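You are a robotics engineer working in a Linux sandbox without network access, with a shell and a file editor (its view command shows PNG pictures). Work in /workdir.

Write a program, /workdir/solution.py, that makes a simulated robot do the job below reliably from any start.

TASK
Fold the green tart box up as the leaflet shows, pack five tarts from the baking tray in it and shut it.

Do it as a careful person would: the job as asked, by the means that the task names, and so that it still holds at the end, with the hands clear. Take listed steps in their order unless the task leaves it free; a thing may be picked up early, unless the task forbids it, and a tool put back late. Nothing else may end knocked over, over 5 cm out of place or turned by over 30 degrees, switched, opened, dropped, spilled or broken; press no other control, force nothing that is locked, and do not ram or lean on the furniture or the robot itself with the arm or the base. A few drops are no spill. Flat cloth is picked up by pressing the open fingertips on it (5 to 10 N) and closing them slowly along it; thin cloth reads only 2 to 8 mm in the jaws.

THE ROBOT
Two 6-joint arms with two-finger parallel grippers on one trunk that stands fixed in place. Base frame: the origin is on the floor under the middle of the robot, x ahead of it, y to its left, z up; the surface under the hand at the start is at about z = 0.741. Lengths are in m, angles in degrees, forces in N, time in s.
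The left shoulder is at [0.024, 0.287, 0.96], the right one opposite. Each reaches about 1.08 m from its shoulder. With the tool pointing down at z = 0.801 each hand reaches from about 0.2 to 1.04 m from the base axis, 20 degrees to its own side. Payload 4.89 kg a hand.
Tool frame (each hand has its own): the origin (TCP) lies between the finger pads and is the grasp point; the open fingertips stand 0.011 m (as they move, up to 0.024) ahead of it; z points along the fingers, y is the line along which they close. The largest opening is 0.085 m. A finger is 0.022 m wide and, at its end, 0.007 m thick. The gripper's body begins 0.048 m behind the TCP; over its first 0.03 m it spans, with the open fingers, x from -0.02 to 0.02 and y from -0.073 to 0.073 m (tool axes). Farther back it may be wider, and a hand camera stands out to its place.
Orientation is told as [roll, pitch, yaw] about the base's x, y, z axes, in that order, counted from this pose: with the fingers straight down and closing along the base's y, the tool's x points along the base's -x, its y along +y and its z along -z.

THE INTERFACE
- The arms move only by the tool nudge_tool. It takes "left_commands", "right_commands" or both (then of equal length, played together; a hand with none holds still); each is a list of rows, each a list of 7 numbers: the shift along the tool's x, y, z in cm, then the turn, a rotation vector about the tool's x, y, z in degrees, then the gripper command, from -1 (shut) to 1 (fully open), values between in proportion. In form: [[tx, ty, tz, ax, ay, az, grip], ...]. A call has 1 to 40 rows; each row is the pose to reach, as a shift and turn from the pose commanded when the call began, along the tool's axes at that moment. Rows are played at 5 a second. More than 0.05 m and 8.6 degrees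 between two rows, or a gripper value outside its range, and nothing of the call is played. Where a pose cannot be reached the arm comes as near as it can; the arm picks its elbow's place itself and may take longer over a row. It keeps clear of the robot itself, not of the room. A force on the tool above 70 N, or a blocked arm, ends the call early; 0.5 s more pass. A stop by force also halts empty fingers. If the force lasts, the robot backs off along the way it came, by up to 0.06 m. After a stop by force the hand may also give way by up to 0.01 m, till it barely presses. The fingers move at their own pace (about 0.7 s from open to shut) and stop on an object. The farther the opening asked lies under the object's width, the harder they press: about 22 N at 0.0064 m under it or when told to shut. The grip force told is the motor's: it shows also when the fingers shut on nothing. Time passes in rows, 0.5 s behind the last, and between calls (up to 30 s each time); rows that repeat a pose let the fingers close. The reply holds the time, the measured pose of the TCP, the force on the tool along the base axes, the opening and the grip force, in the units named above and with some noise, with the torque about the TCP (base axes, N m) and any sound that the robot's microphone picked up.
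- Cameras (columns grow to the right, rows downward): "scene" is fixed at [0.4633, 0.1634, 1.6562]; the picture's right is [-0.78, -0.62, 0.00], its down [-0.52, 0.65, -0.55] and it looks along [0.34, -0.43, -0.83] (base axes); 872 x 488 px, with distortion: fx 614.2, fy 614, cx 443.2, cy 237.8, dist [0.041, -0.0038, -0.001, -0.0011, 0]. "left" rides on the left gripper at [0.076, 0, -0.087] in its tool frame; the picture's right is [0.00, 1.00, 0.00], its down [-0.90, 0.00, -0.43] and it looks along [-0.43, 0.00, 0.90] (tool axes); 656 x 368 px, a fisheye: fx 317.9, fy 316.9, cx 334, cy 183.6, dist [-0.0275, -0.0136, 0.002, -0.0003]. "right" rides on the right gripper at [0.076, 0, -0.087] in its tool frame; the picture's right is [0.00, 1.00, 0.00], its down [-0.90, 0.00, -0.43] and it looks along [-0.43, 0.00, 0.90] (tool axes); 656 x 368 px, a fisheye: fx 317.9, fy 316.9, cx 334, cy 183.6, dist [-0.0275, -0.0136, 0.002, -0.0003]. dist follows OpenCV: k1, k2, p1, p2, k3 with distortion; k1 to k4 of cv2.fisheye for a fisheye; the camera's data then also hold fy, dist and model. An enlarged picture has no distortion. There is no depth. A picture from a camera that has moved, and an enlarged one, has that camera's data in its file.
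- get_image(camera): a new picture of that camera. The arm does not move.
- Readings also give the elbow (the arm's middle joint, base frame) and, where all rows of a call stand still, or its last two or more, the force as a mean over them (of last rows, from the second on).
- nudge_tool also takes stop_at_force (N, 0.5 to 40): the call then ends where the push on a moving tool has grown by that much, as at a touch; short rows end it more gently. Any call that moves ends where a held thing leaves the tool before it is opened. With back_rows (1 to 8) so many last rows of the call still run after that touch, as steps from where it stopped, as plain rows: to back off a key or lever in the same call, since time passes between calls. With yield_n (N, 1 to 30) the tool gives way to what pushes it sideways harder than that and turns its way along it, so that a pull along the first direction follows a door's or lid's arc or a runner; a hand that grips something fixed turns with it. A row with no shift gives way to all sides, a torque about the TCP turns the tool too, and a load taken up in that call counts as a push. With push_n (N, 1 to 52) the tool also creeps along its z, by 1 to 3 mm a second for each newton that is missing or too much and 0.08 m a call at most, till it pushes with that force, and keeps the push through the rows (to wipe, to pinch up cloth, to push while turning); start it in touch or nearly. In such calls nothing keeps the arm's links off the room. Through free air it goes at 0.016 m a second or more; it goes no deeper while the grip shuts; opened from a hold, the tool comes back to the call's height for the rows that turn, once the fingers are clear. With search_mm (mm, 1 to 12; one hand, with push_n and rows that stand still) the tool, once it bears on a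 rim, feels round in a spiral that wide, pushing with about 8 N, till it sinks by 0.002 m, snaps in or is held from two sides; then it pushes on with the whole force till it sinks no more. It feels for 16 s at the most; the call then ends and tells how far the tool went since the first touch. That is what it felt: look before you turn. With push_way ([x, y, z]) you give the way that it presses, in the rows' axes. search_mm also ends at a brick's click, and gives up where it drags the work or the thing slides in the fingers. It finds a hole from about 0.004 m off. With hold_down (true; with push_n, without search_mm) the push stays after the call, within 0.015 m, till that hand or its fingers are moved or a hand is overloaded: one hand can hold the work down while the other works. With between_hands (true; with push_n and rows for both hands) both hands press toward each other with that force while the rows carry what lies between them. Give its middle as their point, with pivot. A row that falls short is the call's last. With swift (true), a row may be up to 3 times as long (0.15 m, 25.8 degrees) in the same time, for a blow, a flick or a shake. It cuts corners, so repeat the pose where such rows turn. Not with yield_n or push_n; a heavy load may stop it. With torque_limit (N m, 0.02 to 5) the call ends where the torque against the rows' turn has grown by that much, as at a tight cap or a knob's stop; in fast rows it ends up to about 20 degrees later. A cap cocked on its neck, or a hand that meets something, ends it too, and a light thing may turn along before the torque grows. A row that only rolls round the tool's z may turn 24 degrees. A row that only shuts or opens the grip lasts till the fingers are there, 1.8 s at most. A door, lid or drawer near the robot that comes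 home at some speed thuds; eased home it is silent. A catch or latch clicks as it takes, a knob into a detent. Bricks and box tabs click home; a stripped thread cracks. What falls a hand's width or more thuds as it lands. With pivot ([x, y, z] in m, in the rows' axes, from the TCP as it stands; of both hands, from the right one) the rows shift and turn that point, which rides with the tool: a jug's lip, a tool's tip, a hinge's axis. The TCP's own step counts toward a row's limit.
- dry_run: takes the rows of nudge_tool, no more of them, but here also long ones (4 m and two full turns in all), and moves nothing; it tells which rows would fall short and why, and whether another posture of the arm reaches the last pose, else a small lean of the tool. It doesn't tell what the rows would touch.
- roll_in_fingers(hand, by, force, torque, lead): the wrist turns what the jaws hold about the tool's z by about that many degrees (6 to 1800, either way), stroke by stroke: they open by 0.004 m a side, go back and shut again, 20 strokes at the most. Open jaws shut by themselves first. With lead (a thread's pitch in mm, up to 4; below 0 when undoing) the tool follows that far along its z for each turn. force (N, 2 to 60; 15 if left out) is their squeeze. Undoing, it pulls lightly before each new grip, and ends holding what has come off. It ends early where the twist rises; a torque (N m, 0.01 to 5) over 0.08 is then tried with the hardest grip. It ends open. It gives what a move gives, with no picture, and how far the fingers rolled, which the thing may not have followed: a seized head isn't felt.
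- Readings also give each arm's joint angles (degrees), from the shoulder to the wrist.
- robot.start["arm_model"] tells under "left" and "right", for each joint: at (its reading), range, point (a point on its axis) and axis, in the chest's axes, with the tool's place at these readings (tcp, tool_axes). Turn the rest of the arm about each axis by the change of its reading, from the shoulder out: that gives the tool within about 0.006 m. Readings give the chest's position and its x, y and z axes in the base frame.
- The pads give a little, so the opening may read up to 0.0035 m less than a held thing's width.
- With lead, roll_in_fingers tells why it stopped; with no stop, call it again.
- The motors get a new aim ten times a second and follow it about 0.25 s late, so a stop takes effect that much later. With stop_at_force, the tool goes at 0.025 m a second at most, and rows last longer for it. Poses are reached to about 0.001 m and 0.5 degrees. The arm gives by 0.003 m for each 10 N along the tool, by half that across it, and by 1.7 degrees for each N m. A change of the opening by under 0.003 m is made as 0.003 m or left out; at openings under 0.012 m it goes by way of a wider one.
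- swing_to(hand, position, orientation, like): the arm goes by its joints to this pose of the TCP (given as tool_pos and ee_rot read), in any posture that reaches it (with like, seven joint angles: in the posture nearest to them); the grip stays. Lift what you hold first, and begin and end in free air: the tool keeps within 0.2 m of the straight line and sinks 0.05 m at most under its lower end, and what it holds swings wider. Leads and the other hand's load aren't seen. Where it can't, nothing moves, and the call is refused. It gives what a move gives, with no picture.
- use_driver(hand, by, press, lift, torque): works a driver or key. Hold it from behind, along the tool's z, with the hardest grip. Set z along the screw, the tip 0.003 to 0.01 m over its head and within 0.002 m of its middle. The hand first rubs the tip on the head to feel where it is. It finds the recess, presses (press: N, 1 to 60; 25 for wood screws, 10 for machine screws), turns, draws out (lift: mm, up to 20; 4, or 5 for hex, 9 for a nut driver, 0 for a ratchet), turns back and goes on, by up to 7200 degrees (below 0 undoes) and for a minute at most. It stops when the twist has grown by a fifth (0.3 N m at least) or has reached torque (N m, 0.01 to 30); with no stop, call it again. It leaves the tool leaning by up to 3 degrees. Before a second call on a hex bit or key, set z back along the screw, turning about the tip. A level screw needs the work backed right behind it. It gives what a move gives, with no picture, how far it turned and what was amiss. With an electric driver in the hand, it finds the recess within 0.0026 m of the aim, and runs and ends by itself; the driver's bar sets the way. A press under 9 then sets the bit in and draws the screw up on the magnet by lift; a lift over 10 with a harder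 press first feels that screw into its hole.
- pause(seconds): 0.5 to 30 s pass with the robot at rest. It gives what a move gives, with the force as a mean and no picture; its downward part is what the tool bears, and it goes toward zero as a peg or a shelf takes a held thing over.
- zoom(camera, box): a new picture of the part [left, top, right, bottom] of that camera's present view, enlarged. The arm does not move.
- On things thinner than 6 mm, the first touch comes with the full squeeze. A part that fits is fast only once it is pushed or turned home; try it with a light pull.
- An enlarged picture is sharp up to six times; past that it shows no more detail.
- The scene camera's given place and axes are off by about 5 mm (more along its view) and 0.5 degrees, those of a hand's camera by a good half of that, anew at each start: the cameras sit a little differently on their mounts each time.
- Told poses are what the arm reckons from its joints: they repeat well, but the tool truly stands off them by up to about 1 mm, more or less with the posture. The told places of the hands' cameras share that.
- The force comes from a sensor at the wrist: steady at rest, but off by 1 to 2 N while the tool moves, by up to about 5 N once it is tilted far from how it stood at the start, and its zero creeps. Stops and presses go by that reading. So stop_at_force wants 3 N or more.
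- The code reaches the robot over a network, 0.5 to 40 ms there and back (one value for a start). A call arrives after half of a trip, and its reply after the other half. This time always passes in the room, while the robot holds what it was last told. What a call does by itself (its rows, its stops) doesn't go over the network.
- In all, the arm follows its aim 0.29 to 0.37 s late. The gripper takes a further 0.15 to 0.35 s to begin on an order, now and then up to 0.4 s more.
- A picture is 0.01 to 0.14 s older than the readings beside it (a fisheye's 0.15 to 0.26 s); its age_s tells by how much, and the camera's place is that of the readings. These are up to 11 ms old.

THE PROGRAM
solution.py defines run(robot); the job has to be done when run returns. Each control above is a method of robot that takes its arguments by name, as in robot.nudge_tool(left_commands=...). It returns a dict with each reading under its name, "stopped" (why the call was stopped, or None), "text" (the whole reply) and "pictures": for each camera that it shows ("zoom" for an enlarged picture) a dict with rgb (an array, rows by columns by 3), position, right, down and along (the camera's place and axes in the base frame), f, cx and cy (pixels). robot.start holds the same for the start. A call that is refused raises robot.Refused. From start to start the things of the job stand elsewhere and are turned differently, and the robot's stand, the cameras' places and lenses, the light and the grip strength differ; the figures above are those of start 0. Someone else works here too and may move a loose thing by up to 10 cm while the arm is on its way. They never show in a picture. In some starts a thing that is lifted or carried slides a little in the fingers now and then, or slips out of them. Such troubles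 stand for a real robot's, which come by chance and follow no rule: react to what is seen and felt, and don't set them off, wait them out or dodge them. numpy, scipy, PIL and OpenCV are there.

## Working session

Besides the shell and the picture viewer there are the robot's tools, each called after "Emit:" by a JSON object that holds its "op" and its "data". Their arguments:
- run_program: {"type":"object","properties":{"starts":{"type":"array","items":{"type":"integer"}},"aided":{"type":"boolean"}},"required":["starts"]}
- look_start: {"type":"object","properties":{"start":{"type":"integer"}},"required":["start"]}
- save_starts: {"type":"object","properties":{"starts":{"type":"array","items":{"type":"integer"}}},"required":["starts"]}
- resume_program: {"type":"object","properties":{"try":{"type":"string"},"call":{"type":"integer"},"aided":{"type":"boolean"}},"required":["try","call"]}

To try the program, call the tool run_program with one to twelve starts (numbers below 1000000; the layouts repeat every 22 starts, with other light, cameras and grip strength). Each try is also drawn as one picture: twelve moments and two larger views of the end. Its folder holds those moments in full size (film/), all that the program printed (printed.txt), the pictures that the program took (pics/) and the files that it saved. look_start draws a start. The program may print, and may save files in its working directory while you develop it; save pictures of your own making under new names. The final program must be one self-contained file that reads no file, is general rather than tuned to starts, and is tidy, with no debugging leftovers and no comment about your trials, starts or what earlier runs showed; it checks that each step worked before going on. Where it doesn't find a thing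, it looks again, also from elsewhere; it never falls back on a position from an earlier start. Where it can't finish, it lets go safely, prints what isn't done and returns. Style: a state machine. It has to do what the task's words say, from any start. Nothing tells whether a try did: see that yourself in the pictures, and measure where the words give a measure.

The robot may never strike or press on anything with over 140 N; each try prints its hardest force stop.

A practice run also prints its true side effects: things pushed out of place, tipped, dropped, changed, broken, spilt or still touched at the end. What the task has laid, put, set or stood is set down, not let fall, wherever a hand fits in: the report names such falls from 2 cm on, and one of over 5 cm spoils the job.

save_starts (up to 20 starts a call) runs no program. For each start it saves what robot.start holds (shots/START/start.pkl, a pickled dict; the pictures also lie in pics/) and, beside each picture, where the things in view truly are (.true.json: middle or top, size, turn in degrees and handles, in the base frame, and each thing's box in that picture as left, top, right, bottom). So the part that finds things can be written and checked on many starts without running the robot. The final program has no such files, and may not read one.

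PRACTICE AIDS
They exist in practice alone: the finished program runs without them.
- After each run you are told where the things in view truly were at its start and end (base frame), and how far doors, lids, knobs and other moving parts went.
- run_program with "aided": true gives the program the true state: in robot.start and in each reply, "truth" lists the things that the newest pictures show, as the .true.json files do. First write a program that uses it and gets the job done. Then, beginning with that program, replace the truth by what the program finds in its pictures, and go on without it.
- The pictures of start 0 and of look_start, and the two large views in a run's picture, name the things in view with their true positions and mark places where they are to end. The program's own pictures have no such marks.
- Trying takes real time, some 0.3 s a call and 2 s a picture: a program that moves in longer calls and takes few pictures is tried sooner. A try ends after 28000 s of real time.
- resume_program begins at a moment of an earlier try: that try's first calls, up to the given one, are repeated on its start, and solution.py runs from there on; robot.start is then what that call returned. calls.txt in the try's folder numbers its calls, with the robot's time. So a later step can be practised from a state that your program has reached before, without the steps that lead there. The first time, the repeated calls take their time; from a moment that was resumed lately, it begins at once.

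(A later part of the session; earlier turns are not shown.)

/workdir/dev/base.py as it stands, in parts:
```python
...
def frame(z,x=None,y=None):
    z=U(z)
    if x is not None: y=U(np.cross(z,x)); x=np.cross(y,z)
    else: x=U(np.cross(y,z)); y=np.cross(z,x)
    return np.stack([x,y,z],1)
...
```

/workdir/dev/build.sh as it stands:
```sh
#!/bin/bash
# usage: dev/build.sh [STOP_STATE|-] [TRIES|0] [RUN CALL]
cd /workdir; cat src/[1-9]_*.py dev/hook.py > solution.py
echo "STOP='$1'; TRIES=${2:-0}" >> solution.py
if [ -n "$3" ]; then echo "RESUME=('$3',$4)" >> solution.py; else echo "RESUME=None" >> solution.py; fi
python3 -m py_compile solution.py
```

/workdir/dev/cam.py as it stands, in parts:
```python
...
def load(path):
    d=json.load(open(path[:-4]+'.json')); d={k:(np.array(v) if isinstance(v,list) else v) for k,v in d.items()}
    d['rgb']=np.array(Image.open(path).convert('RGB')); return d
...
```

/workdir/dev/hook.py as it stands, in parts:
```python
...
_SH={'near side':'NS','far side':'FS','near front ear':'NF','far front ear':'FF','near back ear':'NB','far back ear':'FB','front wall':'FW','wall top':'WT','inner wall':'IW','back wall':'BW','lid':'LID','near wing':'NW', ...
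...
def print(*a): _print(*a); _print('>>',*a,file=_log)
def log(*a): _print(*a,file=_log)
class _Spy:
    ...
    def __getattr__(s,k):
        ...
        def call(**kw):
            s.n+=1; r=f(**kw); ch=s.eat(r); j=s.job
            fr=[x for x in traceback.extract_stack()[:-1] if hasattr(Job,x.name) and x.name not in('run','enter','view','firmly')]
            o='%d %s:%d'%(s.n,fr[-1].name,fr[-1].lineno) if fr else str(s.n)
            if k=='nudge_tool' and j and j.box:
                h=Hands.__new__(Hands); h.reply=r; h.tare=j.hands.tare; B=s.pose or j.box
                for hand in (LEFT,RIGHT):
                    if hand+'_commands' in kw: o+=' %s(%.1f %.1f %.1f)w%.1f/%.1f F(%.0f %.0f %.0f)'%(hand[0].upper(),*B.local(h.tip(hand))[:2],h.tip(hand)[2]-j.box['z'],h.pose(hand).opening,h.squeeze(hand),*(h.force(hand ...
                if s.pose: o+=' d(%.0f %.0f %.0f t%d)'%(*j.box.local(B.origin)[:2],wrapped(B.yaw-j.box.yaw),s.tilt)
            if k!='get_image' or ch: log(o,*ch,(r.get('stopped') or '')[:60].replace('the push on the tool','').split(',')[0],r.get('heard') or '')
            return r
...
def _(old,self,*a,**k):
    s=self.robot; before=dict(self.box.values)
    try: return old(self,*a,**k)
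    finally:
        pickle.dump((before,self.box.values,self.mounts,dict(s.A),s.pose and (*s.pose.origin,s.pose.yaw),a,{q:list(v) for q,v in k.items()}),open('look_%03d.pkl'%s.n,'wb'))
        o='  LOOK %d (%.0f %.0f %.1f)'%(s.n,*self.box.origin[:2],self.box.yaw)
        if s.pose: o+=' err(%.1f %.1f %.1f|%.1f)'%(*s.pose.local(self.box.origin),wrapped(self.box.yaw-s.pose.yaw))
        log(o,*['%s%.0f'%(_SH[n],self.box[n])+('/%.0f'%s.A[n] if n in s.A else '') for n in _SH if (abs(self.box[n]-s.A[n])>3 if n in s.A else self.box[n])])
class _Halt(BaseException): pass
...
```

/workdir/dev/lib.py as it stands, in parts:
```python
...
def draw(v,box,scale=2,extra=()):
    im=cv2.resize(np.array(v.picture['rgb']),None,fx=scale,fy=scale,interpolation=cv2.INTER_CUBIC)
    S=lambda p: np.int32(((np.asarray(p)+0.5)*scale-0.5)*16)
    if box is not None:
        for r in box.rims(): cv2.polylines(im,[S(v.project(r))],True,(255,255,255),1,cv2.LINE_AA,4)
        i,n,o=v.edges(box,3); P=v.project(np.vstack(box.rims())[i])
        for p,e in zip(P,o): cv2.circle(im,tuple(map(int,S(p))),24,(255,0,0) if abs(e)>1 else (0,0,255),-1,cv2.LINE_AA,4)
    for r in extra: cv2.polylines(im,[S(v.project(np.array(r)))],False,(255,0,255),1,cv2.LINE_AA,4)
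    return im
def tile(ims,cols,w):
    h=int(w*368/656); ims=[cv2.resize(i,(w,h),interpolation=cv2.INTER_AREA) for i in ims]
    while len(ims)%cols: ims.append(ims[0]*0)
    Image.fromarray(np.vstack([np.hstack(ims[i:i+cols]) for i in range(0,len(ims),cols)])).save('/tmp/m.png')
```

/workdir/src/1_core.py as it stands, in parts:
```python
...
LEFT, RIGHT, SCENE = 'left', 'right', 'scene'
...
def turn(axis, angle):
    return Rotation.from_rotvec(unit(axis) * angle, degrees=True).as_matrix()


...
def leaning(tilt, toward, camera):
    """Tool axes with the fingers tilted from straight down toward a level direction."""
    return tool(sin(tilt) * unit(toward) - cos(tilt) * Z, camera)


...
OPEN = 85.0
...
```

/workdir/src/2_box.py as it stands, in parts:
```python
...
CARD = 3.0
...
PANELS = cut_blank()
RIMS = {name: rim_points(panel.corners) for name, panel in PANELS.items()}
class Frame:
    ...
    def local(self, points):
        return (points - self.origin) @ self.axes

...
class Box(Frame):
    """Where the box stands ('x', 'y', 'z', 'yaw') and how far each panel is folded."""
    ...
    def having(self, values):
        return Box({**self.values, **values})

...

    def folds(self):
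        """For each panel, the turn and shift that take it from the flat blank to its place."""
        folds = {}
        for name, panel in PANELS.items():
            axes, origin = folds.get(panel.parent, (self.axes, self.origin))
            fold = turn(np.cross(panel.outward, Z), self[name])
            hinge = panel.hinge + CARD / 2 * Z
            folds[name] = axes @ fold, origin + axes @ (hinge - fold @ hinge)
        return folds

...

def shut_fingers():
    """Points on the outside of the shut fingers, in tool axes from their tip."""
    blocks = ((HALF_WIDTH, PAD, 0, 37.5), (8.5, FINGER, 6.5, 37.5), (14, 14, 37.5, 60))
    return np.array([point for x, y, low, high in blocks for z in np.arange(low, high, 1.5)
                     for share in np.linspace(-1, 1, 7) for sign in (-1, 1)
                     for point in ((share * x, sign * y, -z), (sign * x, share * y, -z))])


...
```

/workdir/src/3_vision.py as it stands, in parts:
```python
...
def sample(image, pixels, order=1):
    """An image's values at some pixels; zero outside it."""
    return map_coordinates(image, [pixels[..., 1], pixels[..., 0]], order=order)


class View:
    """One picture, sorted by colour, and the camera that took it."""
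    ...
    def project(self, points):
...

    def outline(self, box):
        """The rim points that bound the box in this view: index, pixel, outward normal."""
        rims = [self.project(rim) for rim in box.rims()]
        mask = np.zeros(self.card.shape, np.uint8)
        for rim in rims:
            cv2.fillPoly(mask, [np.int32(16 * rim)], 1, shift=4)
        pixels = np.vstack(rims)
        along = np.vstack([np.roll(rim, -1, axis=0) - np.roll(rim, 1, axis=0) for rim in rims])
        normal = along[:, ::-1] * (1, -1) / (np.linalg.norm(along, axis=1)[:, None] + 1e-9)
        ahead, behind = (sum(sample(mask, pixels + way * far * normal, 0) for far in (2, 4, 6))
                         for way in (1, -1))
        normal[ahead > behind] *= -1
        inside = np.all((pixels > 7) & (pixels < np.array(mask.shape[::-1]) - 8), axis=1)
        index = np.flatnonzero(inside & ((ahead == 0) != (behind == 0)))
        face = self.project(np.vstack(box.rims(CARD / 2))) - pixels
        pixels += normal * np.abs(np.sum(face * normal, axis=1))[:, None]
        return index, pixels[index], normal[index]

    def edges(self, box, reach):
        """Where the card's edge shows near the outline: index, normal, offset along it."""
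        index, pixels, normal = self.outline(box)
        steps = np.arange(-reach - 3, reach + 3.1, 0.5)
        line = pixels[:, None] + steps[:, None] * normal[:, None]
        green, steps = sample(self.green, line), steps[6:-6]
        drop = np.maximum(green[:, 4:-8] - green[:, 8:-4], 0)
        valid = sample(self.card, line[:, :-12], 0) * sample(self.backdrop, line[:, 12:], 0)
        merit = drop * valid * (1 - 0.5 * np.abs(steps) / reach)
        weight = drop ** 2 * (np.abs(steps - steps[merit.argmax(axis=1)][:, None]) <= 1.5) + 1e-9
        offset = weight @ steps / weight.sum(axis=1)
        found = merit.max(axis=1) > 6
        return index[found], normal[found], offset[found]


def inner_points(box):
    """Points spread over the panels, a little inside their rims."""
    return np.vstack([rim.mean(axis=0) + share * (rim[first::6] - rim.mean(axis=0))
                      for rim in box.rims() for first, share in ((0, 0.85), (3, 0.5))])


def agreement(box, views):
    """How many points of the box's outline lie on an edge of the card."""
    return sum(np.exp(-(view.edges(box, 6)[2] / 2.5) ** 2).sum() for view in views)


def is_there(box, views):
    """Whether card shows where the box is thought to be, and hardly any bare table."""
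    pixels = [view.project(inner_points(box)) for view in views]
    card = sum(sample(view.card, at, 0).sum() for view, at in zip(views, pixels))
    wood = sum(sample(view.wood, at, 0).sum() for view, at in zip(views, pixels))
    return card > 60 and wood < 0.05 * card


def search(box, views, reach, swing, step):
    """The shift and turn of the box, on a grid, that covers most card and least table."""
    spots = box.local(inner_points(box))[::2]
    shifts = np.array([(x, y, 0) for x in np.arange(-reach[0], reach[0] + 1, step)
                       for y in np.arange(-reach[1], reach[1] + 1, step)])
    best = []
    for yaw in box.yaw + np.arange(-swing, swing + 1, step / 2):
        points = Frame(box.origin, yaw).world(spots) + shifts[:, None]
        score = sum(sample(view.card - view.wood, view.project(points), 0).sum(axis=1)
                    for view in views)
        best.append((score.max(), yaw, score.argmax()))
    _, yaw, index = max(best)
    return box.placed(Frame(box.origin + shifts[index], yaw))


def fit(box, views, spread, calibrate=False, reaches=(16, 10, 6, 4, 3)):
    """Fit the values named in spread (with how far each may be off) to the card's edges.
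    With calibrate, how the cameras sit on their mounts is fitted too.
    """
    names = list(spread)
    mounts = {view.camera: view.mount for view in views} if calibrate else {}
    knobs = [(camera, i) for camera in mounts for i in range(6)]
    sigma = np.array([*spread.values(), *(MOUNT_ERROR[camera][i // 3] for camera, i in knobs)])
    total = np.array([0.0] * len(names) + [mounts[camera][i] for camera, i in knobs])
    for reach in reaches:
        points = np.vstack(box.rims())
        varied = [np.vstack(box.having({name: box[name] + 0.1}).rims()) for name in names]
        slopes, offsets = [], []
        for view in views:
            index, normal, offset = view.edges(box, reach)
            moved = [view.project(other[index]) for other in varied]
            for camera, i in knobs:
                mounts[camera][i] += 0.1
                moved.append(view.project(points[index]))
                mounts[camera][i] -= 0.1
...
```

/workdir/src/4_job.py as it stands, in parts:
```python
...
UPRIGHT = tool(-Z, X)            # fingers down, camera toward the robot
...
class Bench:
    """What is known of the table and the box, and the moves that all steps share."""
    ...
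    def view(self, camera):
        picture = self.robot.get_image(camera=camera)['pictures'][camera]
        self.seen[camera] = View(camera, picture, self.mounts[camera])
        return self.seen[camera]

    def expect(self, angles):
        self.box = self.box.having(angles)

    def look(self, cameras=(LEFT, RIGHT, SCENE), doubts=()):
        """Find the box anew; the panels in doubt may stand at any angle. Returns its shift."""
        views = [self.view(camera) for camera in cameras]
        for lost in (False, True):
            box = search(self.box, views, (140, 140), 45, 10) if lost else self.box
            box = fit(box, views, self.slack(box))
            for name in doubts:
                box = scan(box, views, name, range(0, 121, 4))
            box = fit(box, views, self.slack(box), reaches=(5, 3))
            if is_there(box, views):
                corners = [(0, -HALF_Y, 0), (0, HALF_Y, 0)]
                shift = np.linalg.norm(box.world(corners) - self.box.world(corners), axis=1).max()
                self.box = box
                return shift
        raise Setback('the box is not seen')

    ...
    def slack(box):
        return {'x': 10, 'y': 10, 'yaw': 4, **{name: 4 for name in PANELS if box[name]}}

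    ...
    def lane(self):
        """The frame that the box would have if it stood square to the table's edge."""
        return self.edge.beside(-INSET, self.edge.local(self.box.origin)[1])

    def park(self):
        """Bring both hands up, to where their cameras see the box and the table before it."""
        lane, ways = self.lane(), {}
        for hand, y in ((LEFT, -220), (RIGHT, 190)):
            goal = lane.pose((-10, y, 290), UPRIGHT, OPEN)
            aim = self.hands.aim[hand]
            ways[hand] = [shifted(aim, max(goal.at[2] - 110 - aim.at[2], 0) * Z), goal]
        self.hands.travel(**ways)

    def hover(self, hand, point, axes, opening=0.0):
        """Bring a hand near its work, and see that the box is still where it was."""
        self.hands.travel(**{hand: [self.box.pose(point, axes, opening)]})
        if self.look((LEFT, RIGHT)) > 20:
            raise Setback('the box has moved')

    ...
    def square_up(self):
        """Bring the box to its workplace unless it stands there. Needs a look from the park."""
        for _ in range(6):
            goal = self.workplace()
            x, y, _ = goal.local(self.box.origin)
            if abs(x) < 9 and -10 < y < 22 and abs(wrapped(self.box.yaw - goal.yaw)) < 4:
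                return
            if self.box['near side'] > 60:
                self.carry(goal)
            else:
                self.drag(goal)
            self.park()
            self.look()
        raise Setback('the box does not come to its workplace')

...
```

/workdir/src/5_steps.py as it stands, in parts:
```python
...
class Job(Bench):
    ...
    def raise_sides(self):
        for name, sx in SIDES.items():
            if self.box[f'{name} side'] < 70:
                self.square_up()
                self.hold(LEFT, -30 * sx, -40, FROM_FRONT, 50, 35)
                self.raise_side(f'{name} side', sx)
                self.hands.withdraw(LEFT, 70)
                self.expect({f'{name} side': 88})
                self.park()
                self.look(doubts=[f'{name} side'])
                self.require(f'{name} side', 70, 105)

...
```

Emit:
{"op": "run_program", "data": {"starts": [17], "aided": true}}

```text
start 17: the program ran to its end; ended at 107 s after 63 calls; force stops 0; side effects: none; picture: runs/053_start17/film.png
truly, at the start (base frame, m): green tart box middle [0.712, -0.378, 0.734], turned -155.0 degrees; tart middle [0.764, -0.002, 0.748], turned -50.0 degrees; green tart box inside top [0.713, -0.38, 0.736], turned -155.0 degrees; tart middle [0.806, -0.097, 0.748], turned 0.0 degrees; tart middle [0.857, 0.044, 0.748], turned 160.0 degrees; tart middle [0.832, -0.027, 0.748], turned -100.0 degrees; tart middle [0.79, 0.068, 0.748], turned -150.0 degrees; green tart box right side middle [0.61, -0.425, 0.734], turned to 0.0 degrees (shut 90.0, open 0.0); green tart box right front ear middle [0.561, -0.318, 0.734], turned to -0.0 degrees (shut 90.0, open 0.0); green tart box front wall middle [0.663, -0.271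, 0.734], turned to -0.0 degrees (shut 90.0, open 0.0); green tart box wall top middle [0.651, -0.245, 0.734], turned to -0.0 degrees (shut 90.0, open 0.0); green tart box inner wall middle [0.64, -0.219, 0.734], turned to 0.0 degrees (shut 90.0, open 0.0); green tart box right back ear middle [0.659, -0.531, 0.734], turned to 0.0 degrees (shut 90.0, open 0.0); green tart box back wall middle [0.761, -0.485, 0.734], turned to -0.0 degrees (shut 90.0, open 0.0); green tart box left side middle [0.814, -0.331, 0.734], turned to 0.0 degrees (shut 90.0, open 0.0); green tart box left front ear middle [0.765, -0.225, 0.734], turned to -0.0 degrees (shut 90.0, open 0.0)
truly, at the end (base frame, m): green tart box middle [0.677, -0.374, 0.734], turned -179.0 degrees; tart middle [0.764, -0.002, 0.748], turned -50.0 degrees; green tart box inside top [0.677, -0.376, 0.736], turned -179.0 degrees; tart middle [0.806, -0.097, 0.748], turned 0.0 degrees; tart middle [0.857, 0.044, 0.748], turned 160.0 degrees; tart middle [0.832, -0.027, 0.748], turned -100.0 degrees; tart middle [0.79, 0.068, 0.748], turned -150.0 degrees; green tart box inner wall middle [0.675, -0.2, 0.734], turned to 0.0 degrees (shut 90.0, open 0.0); green tart box wall top middle [0.675, -0.228, 0.734], turned to 0.0 degrees (shut 90.0, open 0.0); green tart box right front ear middle [0.574, -0.262, 0.76], turned to -29.9 degrees (shut 90.0, open 0.0); green tart box front wall middle [0.676, -0.257, 0.734], turned to 0.0 degrees (shut 90.0, open 0.0); green tart box right back ear middle [0.578, -0.488, 0.76], turned to -29.9 degrees (shut 90.0, open 0.0); green tart box left front ear middle [0.788, -0.255, 0.734], turned to 0.0 degrees (shut 90.0, open 0.0); green tart box lid middle [0.68, -0.603,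 0.734], turned to 0.0 degrees (shut 90.0, open 0.0); green tart box back wall middle [0.679, -0.491, 0.734], turned to -0.0 degrees (shut 90.0, open 0.0); baking tray middle [0.798, -0.014, 0.738], turned 160.0 degrees
truly, parts that move: green tart box right side turns from 90 (shut) to 0 (open) degrees: 0 at the start, 0 to 154.8 on the way, 89.5 at the end; green tart box right front ear turns from 90 (shut) to 0 (open) degrees: -0 at the start, -58.7 to -0 on the way, -29.9 at the end; green tart box front wall turns from 90 (shut) to 0 (open) degrees: -0 at the start, -0 to -0 on the way, 0 at the end; green tart box wall top turns from 90 (shut) to 0 (open) degrees: -0 at the start, -0 to -0 on the way, 0 at the end; green tart box inner wall turns from 90 (shut) to 0 (open) degrees: 0 at the start, 0 to 0 on the way, 0 at the end; green tart box right back ear turns from 90 (shut) to 0 (open) degrees: 0 at the start, -58.7 to 0.1 on the way, -29.9 at the end; green tart box back wall turns from 90 (shut) to 0 (open) degrees: -0 at the start, -0 to -0 on the way, -0 at the end; green tart box left side turns from 90 (shut) to 0 (open) degrees: 0 at the start, 0 to 0 on the way, 0 at the end
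raise_sides: the box is not seen
Not done: raise sides, fold back ears, fold front ears, raise front wall, roll front wall, fold lid, pack tarts, shut lid
calls 63 real 119 NS90 NF-30 NB-30
```

```bash
cd /workdir; cat runs/053_start17/log.txt; ls runs/053_start17/pics | head -50 | tr '\n' ' '; cat > dev/look.py <<'E'
# usage: look.py RUN CALL [fit]  -> overlay of the look that ended at CALL
exec(open('/workdir/dev/lib.py').read())
import os
def load_look(run,n):
    run=glob.glob(f'/workdir/runs/{run}*')[0]
    before,after,mounts,A,pose,a,k=pickle.load(open(f'{run}/look_{n:03d}.pkl','rb'))
    cams=a[0] if a else k.get('cameras',(LEFT,RIGHT,SCENE))
    calls=[l for l in open(run+'/calls.txt') if l.split() and l.split()[0].rstrip(':').isdigit()]
    idx=[int(l.split()[0].rstrip(':')) for l in calls if 'get_image' in l or 'zoom' in l]
    files=[f for f in sorted(glob.glob(run+'/pics/*.png')) if not os.path.basename(f).startswith('000')]
    views=[]
    for c in cams:
        f=[f for f,i in zip(files,idx) if i<=n and f.endswith(c+'.png')][-1]
        views.append(View(c,load(f),mounts[c]))
    return Box(before),Box(after),views,A,pose,k
if __name__=='__main__':
    ims=[]
    for n in sys.argv[2:]:
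        before,after,views,A,pose,k=load_look(sys.argv[1],int(n))
        ims+=[draw(v,after) for v in views]
    tile(ims,3 if len(ims)!=4 and len(ims)>2 else 2,656)
E
head -12 runs/053_start17/calls.txt
```

```text
===== survey 0 t=0
4 survey:775  
7 survey:775  
11 survey:783  
13 survey:785  
14 survey:786 stopped in row 15 (right hand): the force on the tool change 
15 survey:789  
16 park:625 L(-69.4 -210.2 290.2)w85.3/0.1 F(-1 0 0) R(111.8 158.6 289.0)w85.3/0.1 F(0 -0 -0) d(-0 -0 0 t0)  
  LOOK 19 (712 -379 204.4) err(0.2 0.6 0.4|-0.1)
===== raise_sides 19 t=27
20 hover:629 R(-0.0 117.3 93.0)w85.3/0.0 F(-0 0 -0) d(-0 -1 0 t0)  
  LOOK 22 (712 -378 204.5) err(0.2 -0.5 0.4|-0.1)
23 drag:671 R(0.3 116.5 15.3)w85.3/0.0 F(-0 -0 1) d(-0 1 0 t0)  
24 drag:672 R(0.2 116.6 3.5)w85.3/0.1 F(-0 -0 2) d(-0 1 0 t0) stopped in row 7 (right hand): the force on the tool changed 
25 drag:678 R(21.9 112.9 2.9)w86.8/4.6 F(-2 5 16) d(25 -10 -20 t0)  
26 drag:679 R(22.3 111.4 25.3)w85.3/0.0 F(1 -1 0) d(25 -12 -20 t0) stopped in row 3 (right hand): the held thing left the tool; 
27 drag:679 R(21.0 114.4 32.5)w85.3/0.1 F(0 -0 0) d(25 -12 -20 t0)  
28 park:625 L(-19.2 -222.7 289.7)w85.3/0.1 F(0 1 0) R(20.3 185.3 290.0)w85.3/0.1 F(0 -1 0) d(-12 3 6 t0)  
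  LOOK 31 (683 -378 184.3) err(0.9 0.4 0.4|0.3)
32 hover:629 R(1.1 117.0 93.3)w85.3/0.0 F(-0 0 -0) d(-1 -0 0 t0)  
  LOOK 34 (683 -377 184.3) err(0.8 -0.7 0.4|-0.0)
35 drag:671 R(1.3 116.4 15.0)w85.3/0.0 F(0 0 0) d(-1 1 0 t0)  
36 drag:672 R(1.2 116.6 3.5)w85.3/0.6 F(-0 -0 1) d(-1 1 0 t0) stopped in row 6 (right hand): the force on the tool changed 
37 drag:678 R(7.0 116.6 2.7)w86.4/4.3 F(-3 5 13) d(5 -2 -3 t0)  
38 drag:679 R(7.9 116.5 24.8)w85.3/0.0 F(1 -0 -0) d(6 -3 -4 t0) stopped in row 3 (right hand): the held thing left the tool; 
39 drag:679 R(5.2 117.7 32.5)w85.3/0.1 F(1 0 -0) d(6 -3 -4 t0)  
40 park:625 L(-15.5 -219.9 289.7)w85.3/0.1 F(-0 -0 -0) R(2.3 190.1 289.5)w85.3/0.0 F(0 0 -0) d(-4 0 2 t0)  
  LOOK 43 (675 -375 180.6) err(0.6 0.6 0.4|-0.4)
44 hover:629 L(-28.7 -39.3 100.9)w49.6/0.1 F(-0 0 0) d(-1 -1 0 t0)  
  LOOK 46 (676 -375 180.5) err(-0.1 0.6 0.4|-0.1)
47 hold:636 L(-29.7 -39.0 17.8)w49.6/0.1 F(0 0 -0) d(0 -1 0 t0)  
48 hold:637 L(-30.0 -39.1 10.0)w49.6/0.2 F(-0 -0 1) d(0 -1 0 t0) stopped in row 6 (left hand): the force on the tool changed  
49 hold:640 L(-30.9 -39.1 9.4)w51.9/8.9 F(3 -4 22) d(0 -1 0 t0)  
  LOOK 51 (676 -375 180.6) err(0.3 0.7 0.4|-0.0)
52 raise_side:824 R(159.9 -9.0 -18.8)w0.0/30.4 F(0 0 0) d(-0 -1 0 t0)  
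53 raise_side:825 R(103.0 -9.4 38.1)w0.0/30.0 F(4 -0 2) d(-1 -0 0 t0) NS87  
54 raise_side:828 R(55.6 -9.6 18.4)w0.0/30.4 F(9 -0 9) d(-2 -0 0 t0) NS155 NF-59 NB-59  
55 raise_side:829 R(122.9 -9.1 106.4)w0.0/29.9 F(0 1 -0) d(-2 -0 0 t0) NS90 NF-30 NB-30  
56 raise_sides:803 L(-28.8 -38.3 53.3)w49.6/0.0 F(-0 -1 0) d(-1 -0 0 t0) stopped in row 4 (left hand): the held thing left the tool;  
57 raise_sides:803 L(-30.4 -38.8 78.7)w49.6/0.1 F(0 -1 -0) d(-1 -0 0 t0)  
58 park:625 L(-14.9 -220.6 289.2)w84.8/0.0 F(-0 -0 -0) R(4.2 190.5 289.5)w84.8/0.1 F(0 -0 0) d(-1 -0 0 t0)  
  LOOK 61 (676 -375 180.6) err(1.1 0.3 0.4|-0.4) NF0/-30 NB0/-30
>> raise_sides: the box is not seen
62 let_go:717 L(-14.0 -221.4 327.0)w84.8/0.0 F(0 -0 0) d(-1 -1 0 t0)  
63 let_go:717 R(3.8 190.8 359.7)w84.8/0.0 F(0 0 -0) d(-1 -0 0 t0)  
>> Not done: raise sides, fold back ears, fold front ears, raise front wall, roll front wall, fold lid, pack tarts, shut lid
===== end 63 t=107 NS90 NF-30 NB-30
>> calls 63 real 119 NS90 NF-30 NB-30
000_left.json 000_left.png 000_right.json 000_right.png 000_scene.json 000_scene.png 001_left.json 001_left.png 002_right.json 002_right.png 003_scene.json 003_scene.png 006_left.json 006_left.png 007_right.json 007_right.png 010_left.json 010_left.png 011_right.json 011_right.png 012_scene.json 012_scene.png 014_right.json 014_right.png 021_left.json 021_left.png 022_right.json 022_right.png 023_scene.json 023_scene.png 025_left.json 025_left.png 026_right.json 026_right.png 036_left.json 036_left.png 037_right.json 037_right.png 038_scene.json 038_scene.png 040_left.json 040_left.png 041_right.json 041_right.png 051_left.json 051_left.png 052_right.json 052_right.png 053_scene.json 053_scene.png 1 0.1 s get_image
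2 0.1 s get_image
3 0.1 s get_image
4 5.4 s nudge_tool
5 5.4 s get_image
6 5.4 s get_image
7 11.3 s nudge_tool
8 11.3 s get_image
9 11.3 s get_image
10 11.4 s get_image
11 16.0 s nudge_tool
12 16.0 s get_image
```

```bash
cd /workdir; python3 - <<'E'
s=open('src/5_steps.py').read()
s=s.replace("self.expect({f'{name} side': 88})","self.expect({f'{name} side': 88, f'{name} front ear': -30, f'{name} back ear': -30})")
open('src/5_steps.py','w').write(s)
s=open('src/4_job.py').read()
s=s.replace("range(0, 121, 4)","range(-40 if name.endswith(' ear') else 0, 121, 4)")
open('src/4_job.py','w').write(s)
s=open('dev/hook.py').read()
s=s.replace("""(r.get('stopped') or '')[:60].replace('the push on the tool','').split(',')[0]""","""(lambda t:'TOUCH' if 'as was asked' in t else 'SLIP' if 'held thing' in t else t)(r.get('stopped') or '')""")
open('dev/hook.py','w').write(s)
E
dev/build.sh - 1
```

```text
(no output)
```

Emit:
{"op": "run_program", "data": {"starts": [17], "aided": true}}

```text
start 17: the program ran to its end; ended at 107 s after 63 calls; force stops 0; side effects: none; picture: runs/054_start17/film.png
truly, at the start (base frame, m): green tart box middle [0.712, -0.378, 0.734], turned -155.0 degrees; tart middle [0.764, -0.002, 0.748], turned -50.0 degrees; green tart box inside top [0.713, -0.38, 0.736], turned -155.0 degrees; tart middle [0.806, -0.097, 0.748], turned 0.0 degrees; tart middle [0.857, 0.044, 0.748], turned 160.0 degrees; tart middle [0.832, -0.027, 0.748], turned -100.0 degrees; tart middle [0.79, 0.068, 0.748], turned -150.0 degrees; green tart box right side middle [0.61, -0.425, 0.734], turned to 0.0 degrees (shut 90.0, open 0.0); green tart box right front ear middle [0.561, -0.318, 0.734], turned to -0.0 degrees (shut 90.0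, open 0.0); green tart box front wall middle [0.663, -0.271, 0.734], turned to -0.0 degrees (shut 90.0, open 0.0); green tart box wall top middle [0.651, -0.245, 0.734], turned to -0.0 degrees (shut 90.0, open 0.0); green tart box inner wall middle [0.64, -0.219, 0.734], turned to 0.0 degrees (shut 90.0, open 0.0); green tart box right back ear middle [0.659, -0.531, 0.734], turned to 0.0 degrees (shut 90.0, open 0.0); green tart box back wall middle [0.761, -0.485, 0.734], turned to -0.0 degrees (shut 90.0, open 0.0); green tart box left side middle [0.814, -0.331, 0.734], turned to 0.0 degrees (shut 90.0, open 0.0); green tart box left front ear middle [0.765, -0.225, 0.734], turned to -0.0 degrees (shut 90.0, open 0.0)
truly, at the end (base frame, m): green tart box middle [0.677, -0.375, 0.734], turned -179.0 degrees; tart middle [0.764, -0.002, 0.748], turned -50.0 degrees; green tart box inside top [0.677, -0.377, 0.736], turned -179.0 degrees; tart middle [0.806, -0.097, 0.748], turned 0.0 degrees; tart middle [0.857, 0.044, 0.748], turned 160.0 degrees; tart middle [0.832, -0.027, 0.748], turned -100.0 degrees; tart middle [0.79, 0.068, 0.748], turned -150.0 degrees; green tart box inner wall middle [0.675, -0.2, 0.734], turned to 0.0 degrees (shut 90.0, open 0.0); green tart box wall top middle [0.675, -0.229, 0.734], turned to 0.0 degrees (shut 90.0, open 0.0); green tart box right front ear middle [0.575, -0.262, 0.76], turned to -27.9 degrees (shut 90.0, open 0.0); green tart box front wall middle [0.676, -0.258, 0.734], turned to 0.0 degrees (shut 90.0, open 0.0); green tart box left front ear middle [0.788, -0.256, 0.734], turned to 0.0 degrees (shut 90.0, open 0.0); green tart box right back ear middle [0.577, -0.489, 0.76], turned to -27.9 degrees (shut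 90.0, open 0.0); green tart box lid middle [0.679, -0.604, 0.734], turned to -0.0 degrees (shut 90.0, open 0.0); green tart box back wall middle [0.678, -0.492, 0.734], turned to 0.0 degrees (shut 90.0, open 0.0); baking tray middle [0.798, -0.014, 0.738], turned 160.0 degrees
truly, parts that move: green tart box right side turns from 90 (shut) to 0 (open) degrees: 0 at the start, 0 to 153.9 on the way, 89 at the end; green tart box right front ear turns from 90 (shut) to 0 (open) degrees: -0 at the start, -55.8 to -0 on the way, -27.9 at the end; green tart box front wall turns from 90 (shut) to 0 (open) degrees: -0 at the start, -0 to -0 on the way, 0 at the end; green tart box wall top turns from 90 (shut) to 0 (open) degrees: -0 at the start, -0 to -0 on the way, 0 at the end; green tart box inner wall turns from 90 (shut) to 0 (open) degrees: 0 at the start, 0 to 0 on the way, 0 at the end; green tart box right back ear turns from 90 (shut) to 0 (open) degrees: 0 at the start, -55.7 to 0.1 on the way, -27.9 at the end; green tart box back wall turns from 90 (shut) to 0 (open) degrees: -0 at the start, -0 to -0 on the way, 0 at the end; green tart box left side turns from 90 (shut) to 0 (open) degrees: 0 at the start, 0 to 0 on the way, 0 at the end
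raise_sides: the box is not seen
Not done: raise sides, fold back ears, fold front ears, raise front wall, roll front wall, fold lid, pack tarts, shut lid
calls 63 real 112 NS89 NF-28 NB-28
```

```bash
cd /workdir; sed -n '/LOOK 61/,$p' runs/054_start17/log.txt | grep -v -e ' park:' -e ' hover:' -e ' hold:'
```

```text
  LOOK 61 (675 -375 180.3) err(1.2 0.7 0.4|-0.7)
>> raise_sides: the box is not seen
62 let_go:717 L(-14.5 -220.5 326.1)w85.3/0.1 F(-0 -0 -0) d(-1 -1 1 t0)  
63 let_go:717 R(4.3 189.8 360.2)w85.3/0.0 F(0 -0 -1) d(-1 -1 1 t0)  
>> Not done: raise sides, fold back ears, fold front ears, raise front wall, roll front wall, fold lid, pack tarts, shut lid
===== end 63 t=107 NS89 NF-28 NB-28
>> calls 63 real 112 NS89 NF-28 NB-28
```

```bash
cd /workdir; python3 dev/look.py 054 61; cat > /tmp/t5.py <<'E'
__name__='x'
exec(open('/workdir/dev/look.py').read())
for n in (43,51,61):
  b,a,views,A,pose,k=load_look('054',n)
  for v in views:
    p=v.project(inner_points(b)); print(n,v.camera,sample(v.card,p,0).sum(),sample(v.wood,p,0).sum())
print([(x,int(agreement(b.having({'near side':x}),views))) for x in range(0,121,8)])
E
python3 /tmp/t5.py
```

```text
43 left 222.0 1.0
43 right 225.0 3.0
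43 scene 18.0 0.0
51 left 162.0 0.0
51 right 206.0 0.0
61 left 212.0 17.0
61 right 208.0 23.0
61 scene 5.0 15.0
[(0, 288), (8, 290), (16, 291), (24, 297), (32, 300), (40, 304), (48, 308), (56, 308), (64, 308), (72, 308), (80, 310), (88, 332), (96, 403), (104, 388), (112, 381), (120, 370)]
```

View /tmp/m.png

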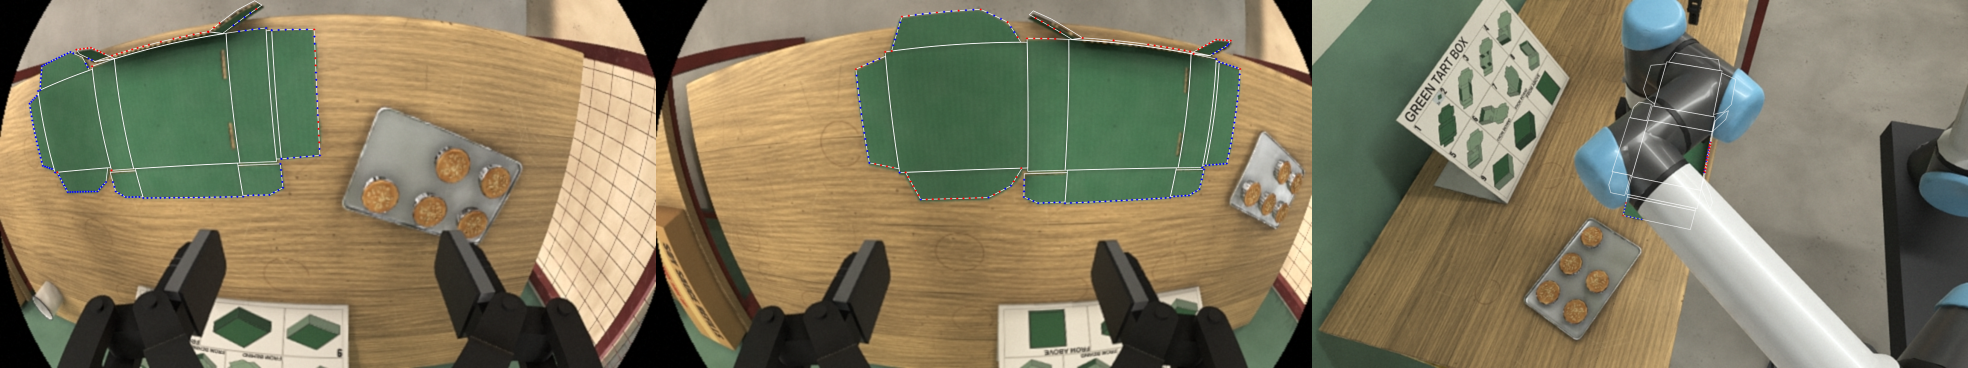

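```bash
cd /workdir; python3 - <<'E'
s=open('src/3_vision.py').read()
a=s.index("    def outline(self, box):"); b=s.index("    def edges(")
s=s[:a]+'''    def faces(self, box):
        """The rims of the panels' faces that are turned to the camera, and what they cover.

        Only the faces are green; the card's cut edges are brown.
        """
        mask, rims = np.zeros(self.card.shape, np.uint8), []
        for rim, normal in box.panels():
            side = np.sign(normal @ (self.position - rim[0]))
            rims.append(self.project(rim + side * CARD / 2 * normal))
            cv2.fillPoly(mask, [np.int32(16 * rims[-1])], 1, shift=4)
        return rims, mask

    def outline(self, box):
        """The rim points that bound the box in this view: index, pixel, outward normal."""
        rims, mask = self.faces(box)
        pixels = np.vstack(rims)
        along = np.vstack([np.roll(rim, -1, axis=0) - np.roll(rim, 1, axis=0) for rim in rims])
        normal = along[:, ::-1] * (1, -1) / (np.linalg.norm(along, axis=1)[:, None] + 1e-9)
        ahead, behind = (sum(sample(mask, pixels + way * far * normal, 0) for far in (2, 4, 6))
                         for way in (1, -1))
        normal[ahead > behind] *= -1
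        inside = np.all((pixels > 7) & (pixels < np.array(mask.shape[::-1]) - 8), axis=1)
        index = np.flatnonzero(inside & ((ahead == 0) != (behind == 0)))
        return index, pixels[index], normal[index]

'''+s[b:]
a=s.index("def inner_points"); b=s.index("def agreement")
s=s[:a]+s[b:]
a=s.index("    pixels = [view.project(inner_points"); b=s.index("def search")
s=s[:a]+'''    masks = [cv2.erode(view.faces(box)[1], np.ones((5, 5))) for view in views]
    card = sum((mask * view.card).sum() for mask, view in zip(masks, views))
    wood = sum((mask * view.wood).sum() for mask, view in zip(masks, views))
    return card > 5000 and wood < 0.04 * card


'''+s[b:]
s=s.replace('''    spots = box.local(inner_points(box))[::2]
''','''    spots = box.local(np.vstack([rim.mean(axis=0) + share * (rim[first::10] - rim.mean(axis=0))
                                 for rim, _ in box.panels()
                                 for first, share in ((0, 0.85), (5, 0.5))]))
''')
s=s.replace("points = np.vstack(box.rims())","points = box.rim()").replace("np.vstack(box.having({name: box[name] + 0.1}).rims())","box.having({name: box[name] + 0.1}).rim()")
open('src/3_vision.py','w').write(s)
s=open('src/2_box.py').read()
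a=s.index("    def folds(self):"); b=s.index("def shut_fingers")
s=s[:a]+'''    def panels(self):
        """Each panel's rim and normal, in the base frame."""
        folds = {}
        for name, panel in PANELS.items():
            axes, origin = folds.get(panel.parent, (self.axes, self.origin))
            fold = turn(np.cross(panel.outward, Z), self[name])
            hinge = panel.hinge + CARD / 2 * Z
            folds[name] = axes @ fold, origin + axes @ (hinge - fold @ hinge)
        return [(RIMS[name] @ axes.T + origin, axes[:, 2]) for name, (axes, origin) in folds.items()]

    def rim(self):
        return np.vstack([rim for rim, _ in self.panels()])


'''+s[b:]
open('src/2_box.py','w').write(s)
s=open('src/4_job.py').read()
s=s.replace("def look(self, cameras=(LEFT, RIGHT, SCENE), doubts=()):","def look(self, doubts=()):").replace("views = [self.view(camera) for camera in cameras]","views = [self.view(LEFT), self.view(RIGHT)]").replace("self.look((LEFT, RIGHT))","self.look()")
s=s.replace('''        for hand, y in ((LEFT, -220), (RIGHT, 190)):
            goal = lane.pose((-10, y, 290), UPRIGHT, OPEN)''','''        for hand, x, y, tilt in ((LEFT, -10, -220, 0), (RIGHT, -50, 170, 14)):
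            goal = lane.pose((x, y, 290), leaning(tilt, X, X), OPEN)''')
open('src/4_job.py','w').write(s)
s=open('src/5_steps.py').read()
s=s.replace("self.look((LEFT, RIGHT))","self.look()")
open('src/5_steps.py','w').write(s)
s=open('dev/lib.py').read()
s=s.replace("for r in box.rims(): cv2.polylines(im,[S(v.project(r))]","for r in v.faces(box)[0]: cv2.polylines(im,[S(r)]").replace("P=v.project(np.vstack(box.rims())[i])","P=np.vstack(v.faces(box)[0])[i]")
open('dev/lib.py','w').write(s)
s=open('dev/look.py').read()
s=s.replace("cams=a[0] if a else k.get('cameras',(LEFT,RIGHT,SCENE))","cams=(LEFT,RIGHT)")
open('dev/look.py','w').write(s)
s=open('dev/hook.py').read()
s=s.replace("""        log(o,*['%s%.0f'%(_SH[n],self.box[n])""","""        V=[self.seen[LEFT],self.seen[RIGHT]]; M=[cv2.erode(v.faces(self.box)[1],np.ones((5,5))) for v in V]
        o+=' w%.1f%% ag%.0f/%d'%(100*sum((m*v.wood).sum() for m,v in zip(M,V))/(1+sum((m*v.card).sum() for m,v in zip(M,V))),agreement(self.box,V),sum(len(v.outline(self.box)[0]) for v in V))
        log(o,*['%s%.0f'%(_SH[n],self.box[n])""")
open('dev/hook.py','w').write(s)
E
cat > /tmp/t5.py <<'E'
__name__='x'
exec(open('/workdir/dev/look.py').read())
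b,a,views,A,pose,k=load_look('054',61)
t=time.time();print([(x,int(agreement(b.having({'near side':x}),views))) for x in range(60,121,4)],time.time()-t)
f=fit(b,views,Bench.slack(b)); print({k:round(v,1) for k,v in f.values.items() if v},is_there(f,views),pose)
E
python3 /tmp/t5.py; cat > dev/l.sh <<'E'
#!/bin/bash
# l.sh RUN FROMCALL [TOCALL] : compact log
awk -v a=$2 -v b=${3:-99999} '{n=($1 ~ /^[0-9]+$/)?$1:n} n>=a && n<=b' /workdir/runs/$1*/log.txt | grep -v -E '^[0-9]+ (park|hover|hold|let_go):.*t0\) *(TOUCH|SLIP)? *$' | sed -E 's/ d\(-?[01] -?[01] -?0 t0\)//; s/w0\.0\/[0-9.]+//; s/ +$//; s/-0 /0 /g'
E
chmod +x dev/l.sh; dev/build.sh - 1
```

```text
[(60, 295), (64, 295), (68, 296), (72, 293), (76, 295), (80, 294), (84, 296), (88, 343), (92, 389), (96, 375), (100, 358), (104, 355), (108, 353), (112, 351), (116, 345), (120, 339)] 0.06739211082458496
{'near side': np.float64(89.5), 'near front ear': np.float64(-27.0), 'near back ear': np.float64(-27.5), 'x': np.float64(676.3), 'y': np.float64(-375.7), 'z': np.float64(732.9), 'yaw': np.float64(180.5)} True (np.float64(676.6666666666666), np.float64(-374.6666666666667), np.float64(732.5), 181.0)
```

Emit:
{"op": "run_program", "data": {"starts": [17], "aided": true}}

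```text
start 17: the program ran to its end; ended at 247 s after 118 calls; force stops 0; side effects: none; picture: runs/055_start17/film.png
truly, at the start (base frame, m): green tart box middle [0.712, -0.378, 0.734], turned -155.0 degrees; tart middle [0.764, -0.002, 0.748], turned -50.0 degrees; green tart box inside top [0.713, -0.38, 0.736], turned -155.0 degrees; tart middle [0.806, -0.097, 0.748], turned 0.0 degrees; tart middle [0.857, 0.044, 0.748], turned 160.0 degrees; tart middle [0.832, -0.027, 0.748], turned -100.0 degrees; tart middle [0.79, 0.068, 0.748], turned -150.0 degrees; green tart box right side middle [0.61, -0.425, 0.734], turned to 0.0 degrees (shut 90.0, open 0.0); green tart box right front ear middle [0.561, -0.318, 0.734], turned to -0.0 degrees (shut 90.0, open 0.0); green tart box front wall middle [0.663, -0.271, 0.734], turned to -0.0 degrees (shut 90.0, open 0.0); green tart box wall top middle [0.651, -0.245, 0.734], turned to -0.0 degrees (shut 90.0, open 0.0); green tart box inner wall middle [0.64, -0.219, 0.734], turned to 0.0 degrees (shut 90.0, open 0.0); green tart box right back ear middle [0.659, -0.531, 0.734], turned to 0.0 degrees (shut 90.0, open 0.0); green tart box back wall middle [0.761, -0.485, 0.734], turned to -0.0 degrees (shut 90.0, open 0.0); green tart box left side middle [0.814, -0.331, 0.734], turned to 0.0 degrees (shut 90.0, open 0.0); green tart box left front ear middle [0.765, -0.225, 0.734], turned to -0.0 degrees (shut 90.0, open 0.0)
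truly, at the end (base frame, m): green tart box middle [0.676, -0.375, 0.734], turned -179.0 degrees; tart middle [0.764, -0.002, 0.748], turned -50.0 degrees; green tart box inside top [0.676, -0.377, 0.736], turned -179.0 degrees; tart middle [0.806, -0.097, 0.748], turned 0.0 degrees; tart middle [0.857, 0.044, 0.748], turned 160.0 degrees; tart middle [0.832, -0.027, 0.748], turned -100.0 degrees; tart middle [0.79, 0.068, 0.748], turned -150.0 degrees; green tart box left front ear middle [0.738, -0.281, 0.765], turned to 81.4 degrees (shut 90.0, open 0.0); green tart box inner wall middle [0.673, -0.201, 0.734], turned to -0.0 degrees (shut 90.0, open 0.0); green tart box right front ear middle [0.611, -0.283, 0.765], turned to 80.3 degrees (shut 90.0, open 0.0); green tart box wall top middle [0.674, -0.229, 0.734], turned to 0.0 degrees (shut 90.0, open 0.0); green tart box left back ear middle [0.742, -0.468, 0.765], turned to 79.2 degrees (shut 90.0, open 0.0); green tart box front wall middle [0.674, -0.258, 0.734], turned to 0.0 degrees (shut 90.0, open 0.0); green tart box right back ear middle [0.613, -0.469, 0.765], turned to 80.5 degrees (shut 90.0, open 0.0); green tart box left lid wing middle [0.782, -0.606, 0.734], turned to 0.1 degrees (shut 90.0, open 0.0); green tart box back wall middle [0.678, -0.492, 0.734], turned to 0.0 degrees (shut 90.0, open 0.0)
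truly, parts that move: green tart box right side turns from 90 (shut) to 0 (open) degrees: 0 at the start, 0 to 153.4 on the way, 77.5 at the end; green tart box right front ear turns from 90 (shut) to 0 (open) degrees: -0 at the start, -54.2 to 151.1 on the way, 80.3 at the end; green tart box front wall turns from 90 (shut) to 0 (open) degrees: -0 at the start, -0 to -0 on the way, 0 at the end; green tart box wall top turns from 90 (shut) to 0 (open) degrees: -0 at the start, -0 to -0 on the way, 0 at the end; green tart box inner wall turns from 90 (shut) to 0 (open) degrees: 0 at the start, 0 to 0 on the way, -0 at the end; green tart box right back ear turns from 90 (shut) to 0 (open) degrees: 0 at the start, -54.1 to 151.4 on the way, 80.5 at the end; green tart box back wall turns from 90 (shut) to 0 (open) degrees: -0 at the start, -0 to -0 on the way, 0 at the end; green tart box left side turns from 90 (shut) to 0 (open) degrees: 0 at the start, 0 to 152 on the way, 78.3 at the end
fold_front_ears: the far front ear stands at 59 degrees
Not done: fold front ears, raise front wall, roll front wall, fold lid, pack tarts, shut lid
calls 118 real 267 NS78 NF80 NB80 FS78 FF81 FB79
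```

```bash
cd /workdir; dev/l.sh 055 55
```

```text
  LOOK 57 (676 -374 180.9) err(0.7 0.6 0.4|-0.1) w0.2% ag377/412
  LOOK 60 (677 -375 180.8) err(-0.2 0.9 0.4|-0.2) w0.3% ag281/344
62 hold:638 L(29.2 -39.3 10.1)w49.6/0.1 F(0 0 1) NS86 TOUCH
  LOOK 65 (676 -375 181.0) err(0.5 1.3 0.4|-0.2) w0.1% ag243/361
66 pry_up:845 R(-148.0 -8.3 6.0) F(0 0 -0)
67 pry_up:846 R(-147.9 -8.4 0.1) F(0 1 1) TOUCH
68 pry_up:848 R(-148.0 -8.4 0.1) F(0 0 1)
69 pry_up:849 R(-142.9 -9.0 0.1) F(-3 -2 0) TOUCH
70 pry_up:857 R(-130.1 -9.2 32.8) F(-10 0 3) FS41
71 pry_up:860 R(-156.1 -9.3 2.0) F(0 0 1) FS17
72 raise_side:826 R(-101.0 -9.5 38.1) F(-4 -2 -0) FS90
73 raise_side:829 R(-55.0 -9.1 21.0) F(-9 -1 10) FS152 FF-49 FB-48
74 raise_side:830 R(-121.3 -8.8 106.9) F(0 0 -0) FS88 FF-23 FB-23
75 raise_sides:804 L(28.9 -38.8 54.7)w49.6/0.0 F(0 -1 -0) SLIP
76 raise_sides:804 L(28.0 -39.9 79.7)w49.6/0.1 F(0 0 0)
  LOOK 79 (675 -375 180.7) err(0.3 0.4 0.4|-0.3) w0.2% ag375/428
===== fold_back_ears 79 t=154 NS86 NF-27 NB-27 FS88 FF-23 FB-23
  LOOK 82 (676 -375 180.7) err(0.0 0.4 0.4|-0.2) w0.4% ag296/372 FF-26/-23
  LOOK 87 (675 -375 180.8) err(0.5 0.5 0.4|-0.2) w0.0% ag229/387 FF-27/-23
88 fold_ear:895 R(-128.9 98.1 25.1) F(0 0 -0)
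89 fold_ear:896 R(-55.0 58.9 26.7) F(1 1 0) FB149 FS82
90 fold_ear:897 R(-56.8 119.4 105.5) F(1 0 -0) FB79 FS80
91 fold_ear:895 R(130.8 98.5 21.5) F(0 0 0)
92 fold_ear:896 R(56.8 58.2 27.1) F(0 0 0) NB151 NS82
93 fold_ear:897 R(59.4 119.0 107.1) F(1 -1 -0) NB80 NS80
94 fold_ears:883 L(0.1 -59.6 50.5)w50.0/0.0 F(0 0 -1) SLIP
95 fold_ears:883 L(-0.8 -59.7 79.6)w50.0/0.0 F(0 0 -0)
  LOOK 98 (676 -375 180.7) err(0.3 0.7 0.4|-0.3) w0.3% ag362/411 NB60/80
===== fold_front_ears 98 t=200 NS80 NF-27 NB80 FS80 FF-23 FB79
  LOOK 101 (676 -374 180.7) err(0.2 -0.4 0.4|-0.1) w1.1% ag254/314 NB61/80
  LOOK 106 (676 -374 180.7) err(0.3 -0.9 0.4|0.0) w0.5% ag204/328 NB61/80
107 fold_ear:895 L(-142.2 -82.2 16.3) F(0 0 1)
108 fold_ear:896 L(-63.5 -58.7 30.2) F(0 -1 -0) FF152
109 fold_ear:897 L(-61.5 -120.7 109.4) F(0 0 -1) FF81
110 fold_ear:895 L(134.0 -96.9 17.6) F(0 0 -0)
111 fold_ear:896 L(59.0 -60.0 30.8) F(0 -1 -0) NF151
112 fold_ear:897 L(60.0 -118.3 110.6) F(0 -1 -1) NF80 NS78
113 fold_ears:883 R(0.9 44.0 71.4) F(0 0 0)
  LOOK 116 (676 -375 180.9) err(0.5 -0.1 0.4|-0.1) w0.4% ag345/397 NF33/80 FF59/81 NB62/80
>> fold_front_ears: the far front ear stands at 59 degrees
>> Not done: fold front ears, raise front wall, roll front wall, fold lid, pack tarts, shut lid
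===== end 118 t=247 NS78 NF80 NB80 FS78 FF81 FB79
>> calls 118 real 267 NS78 NF80 NB80 FS78 FF81 FB79
```

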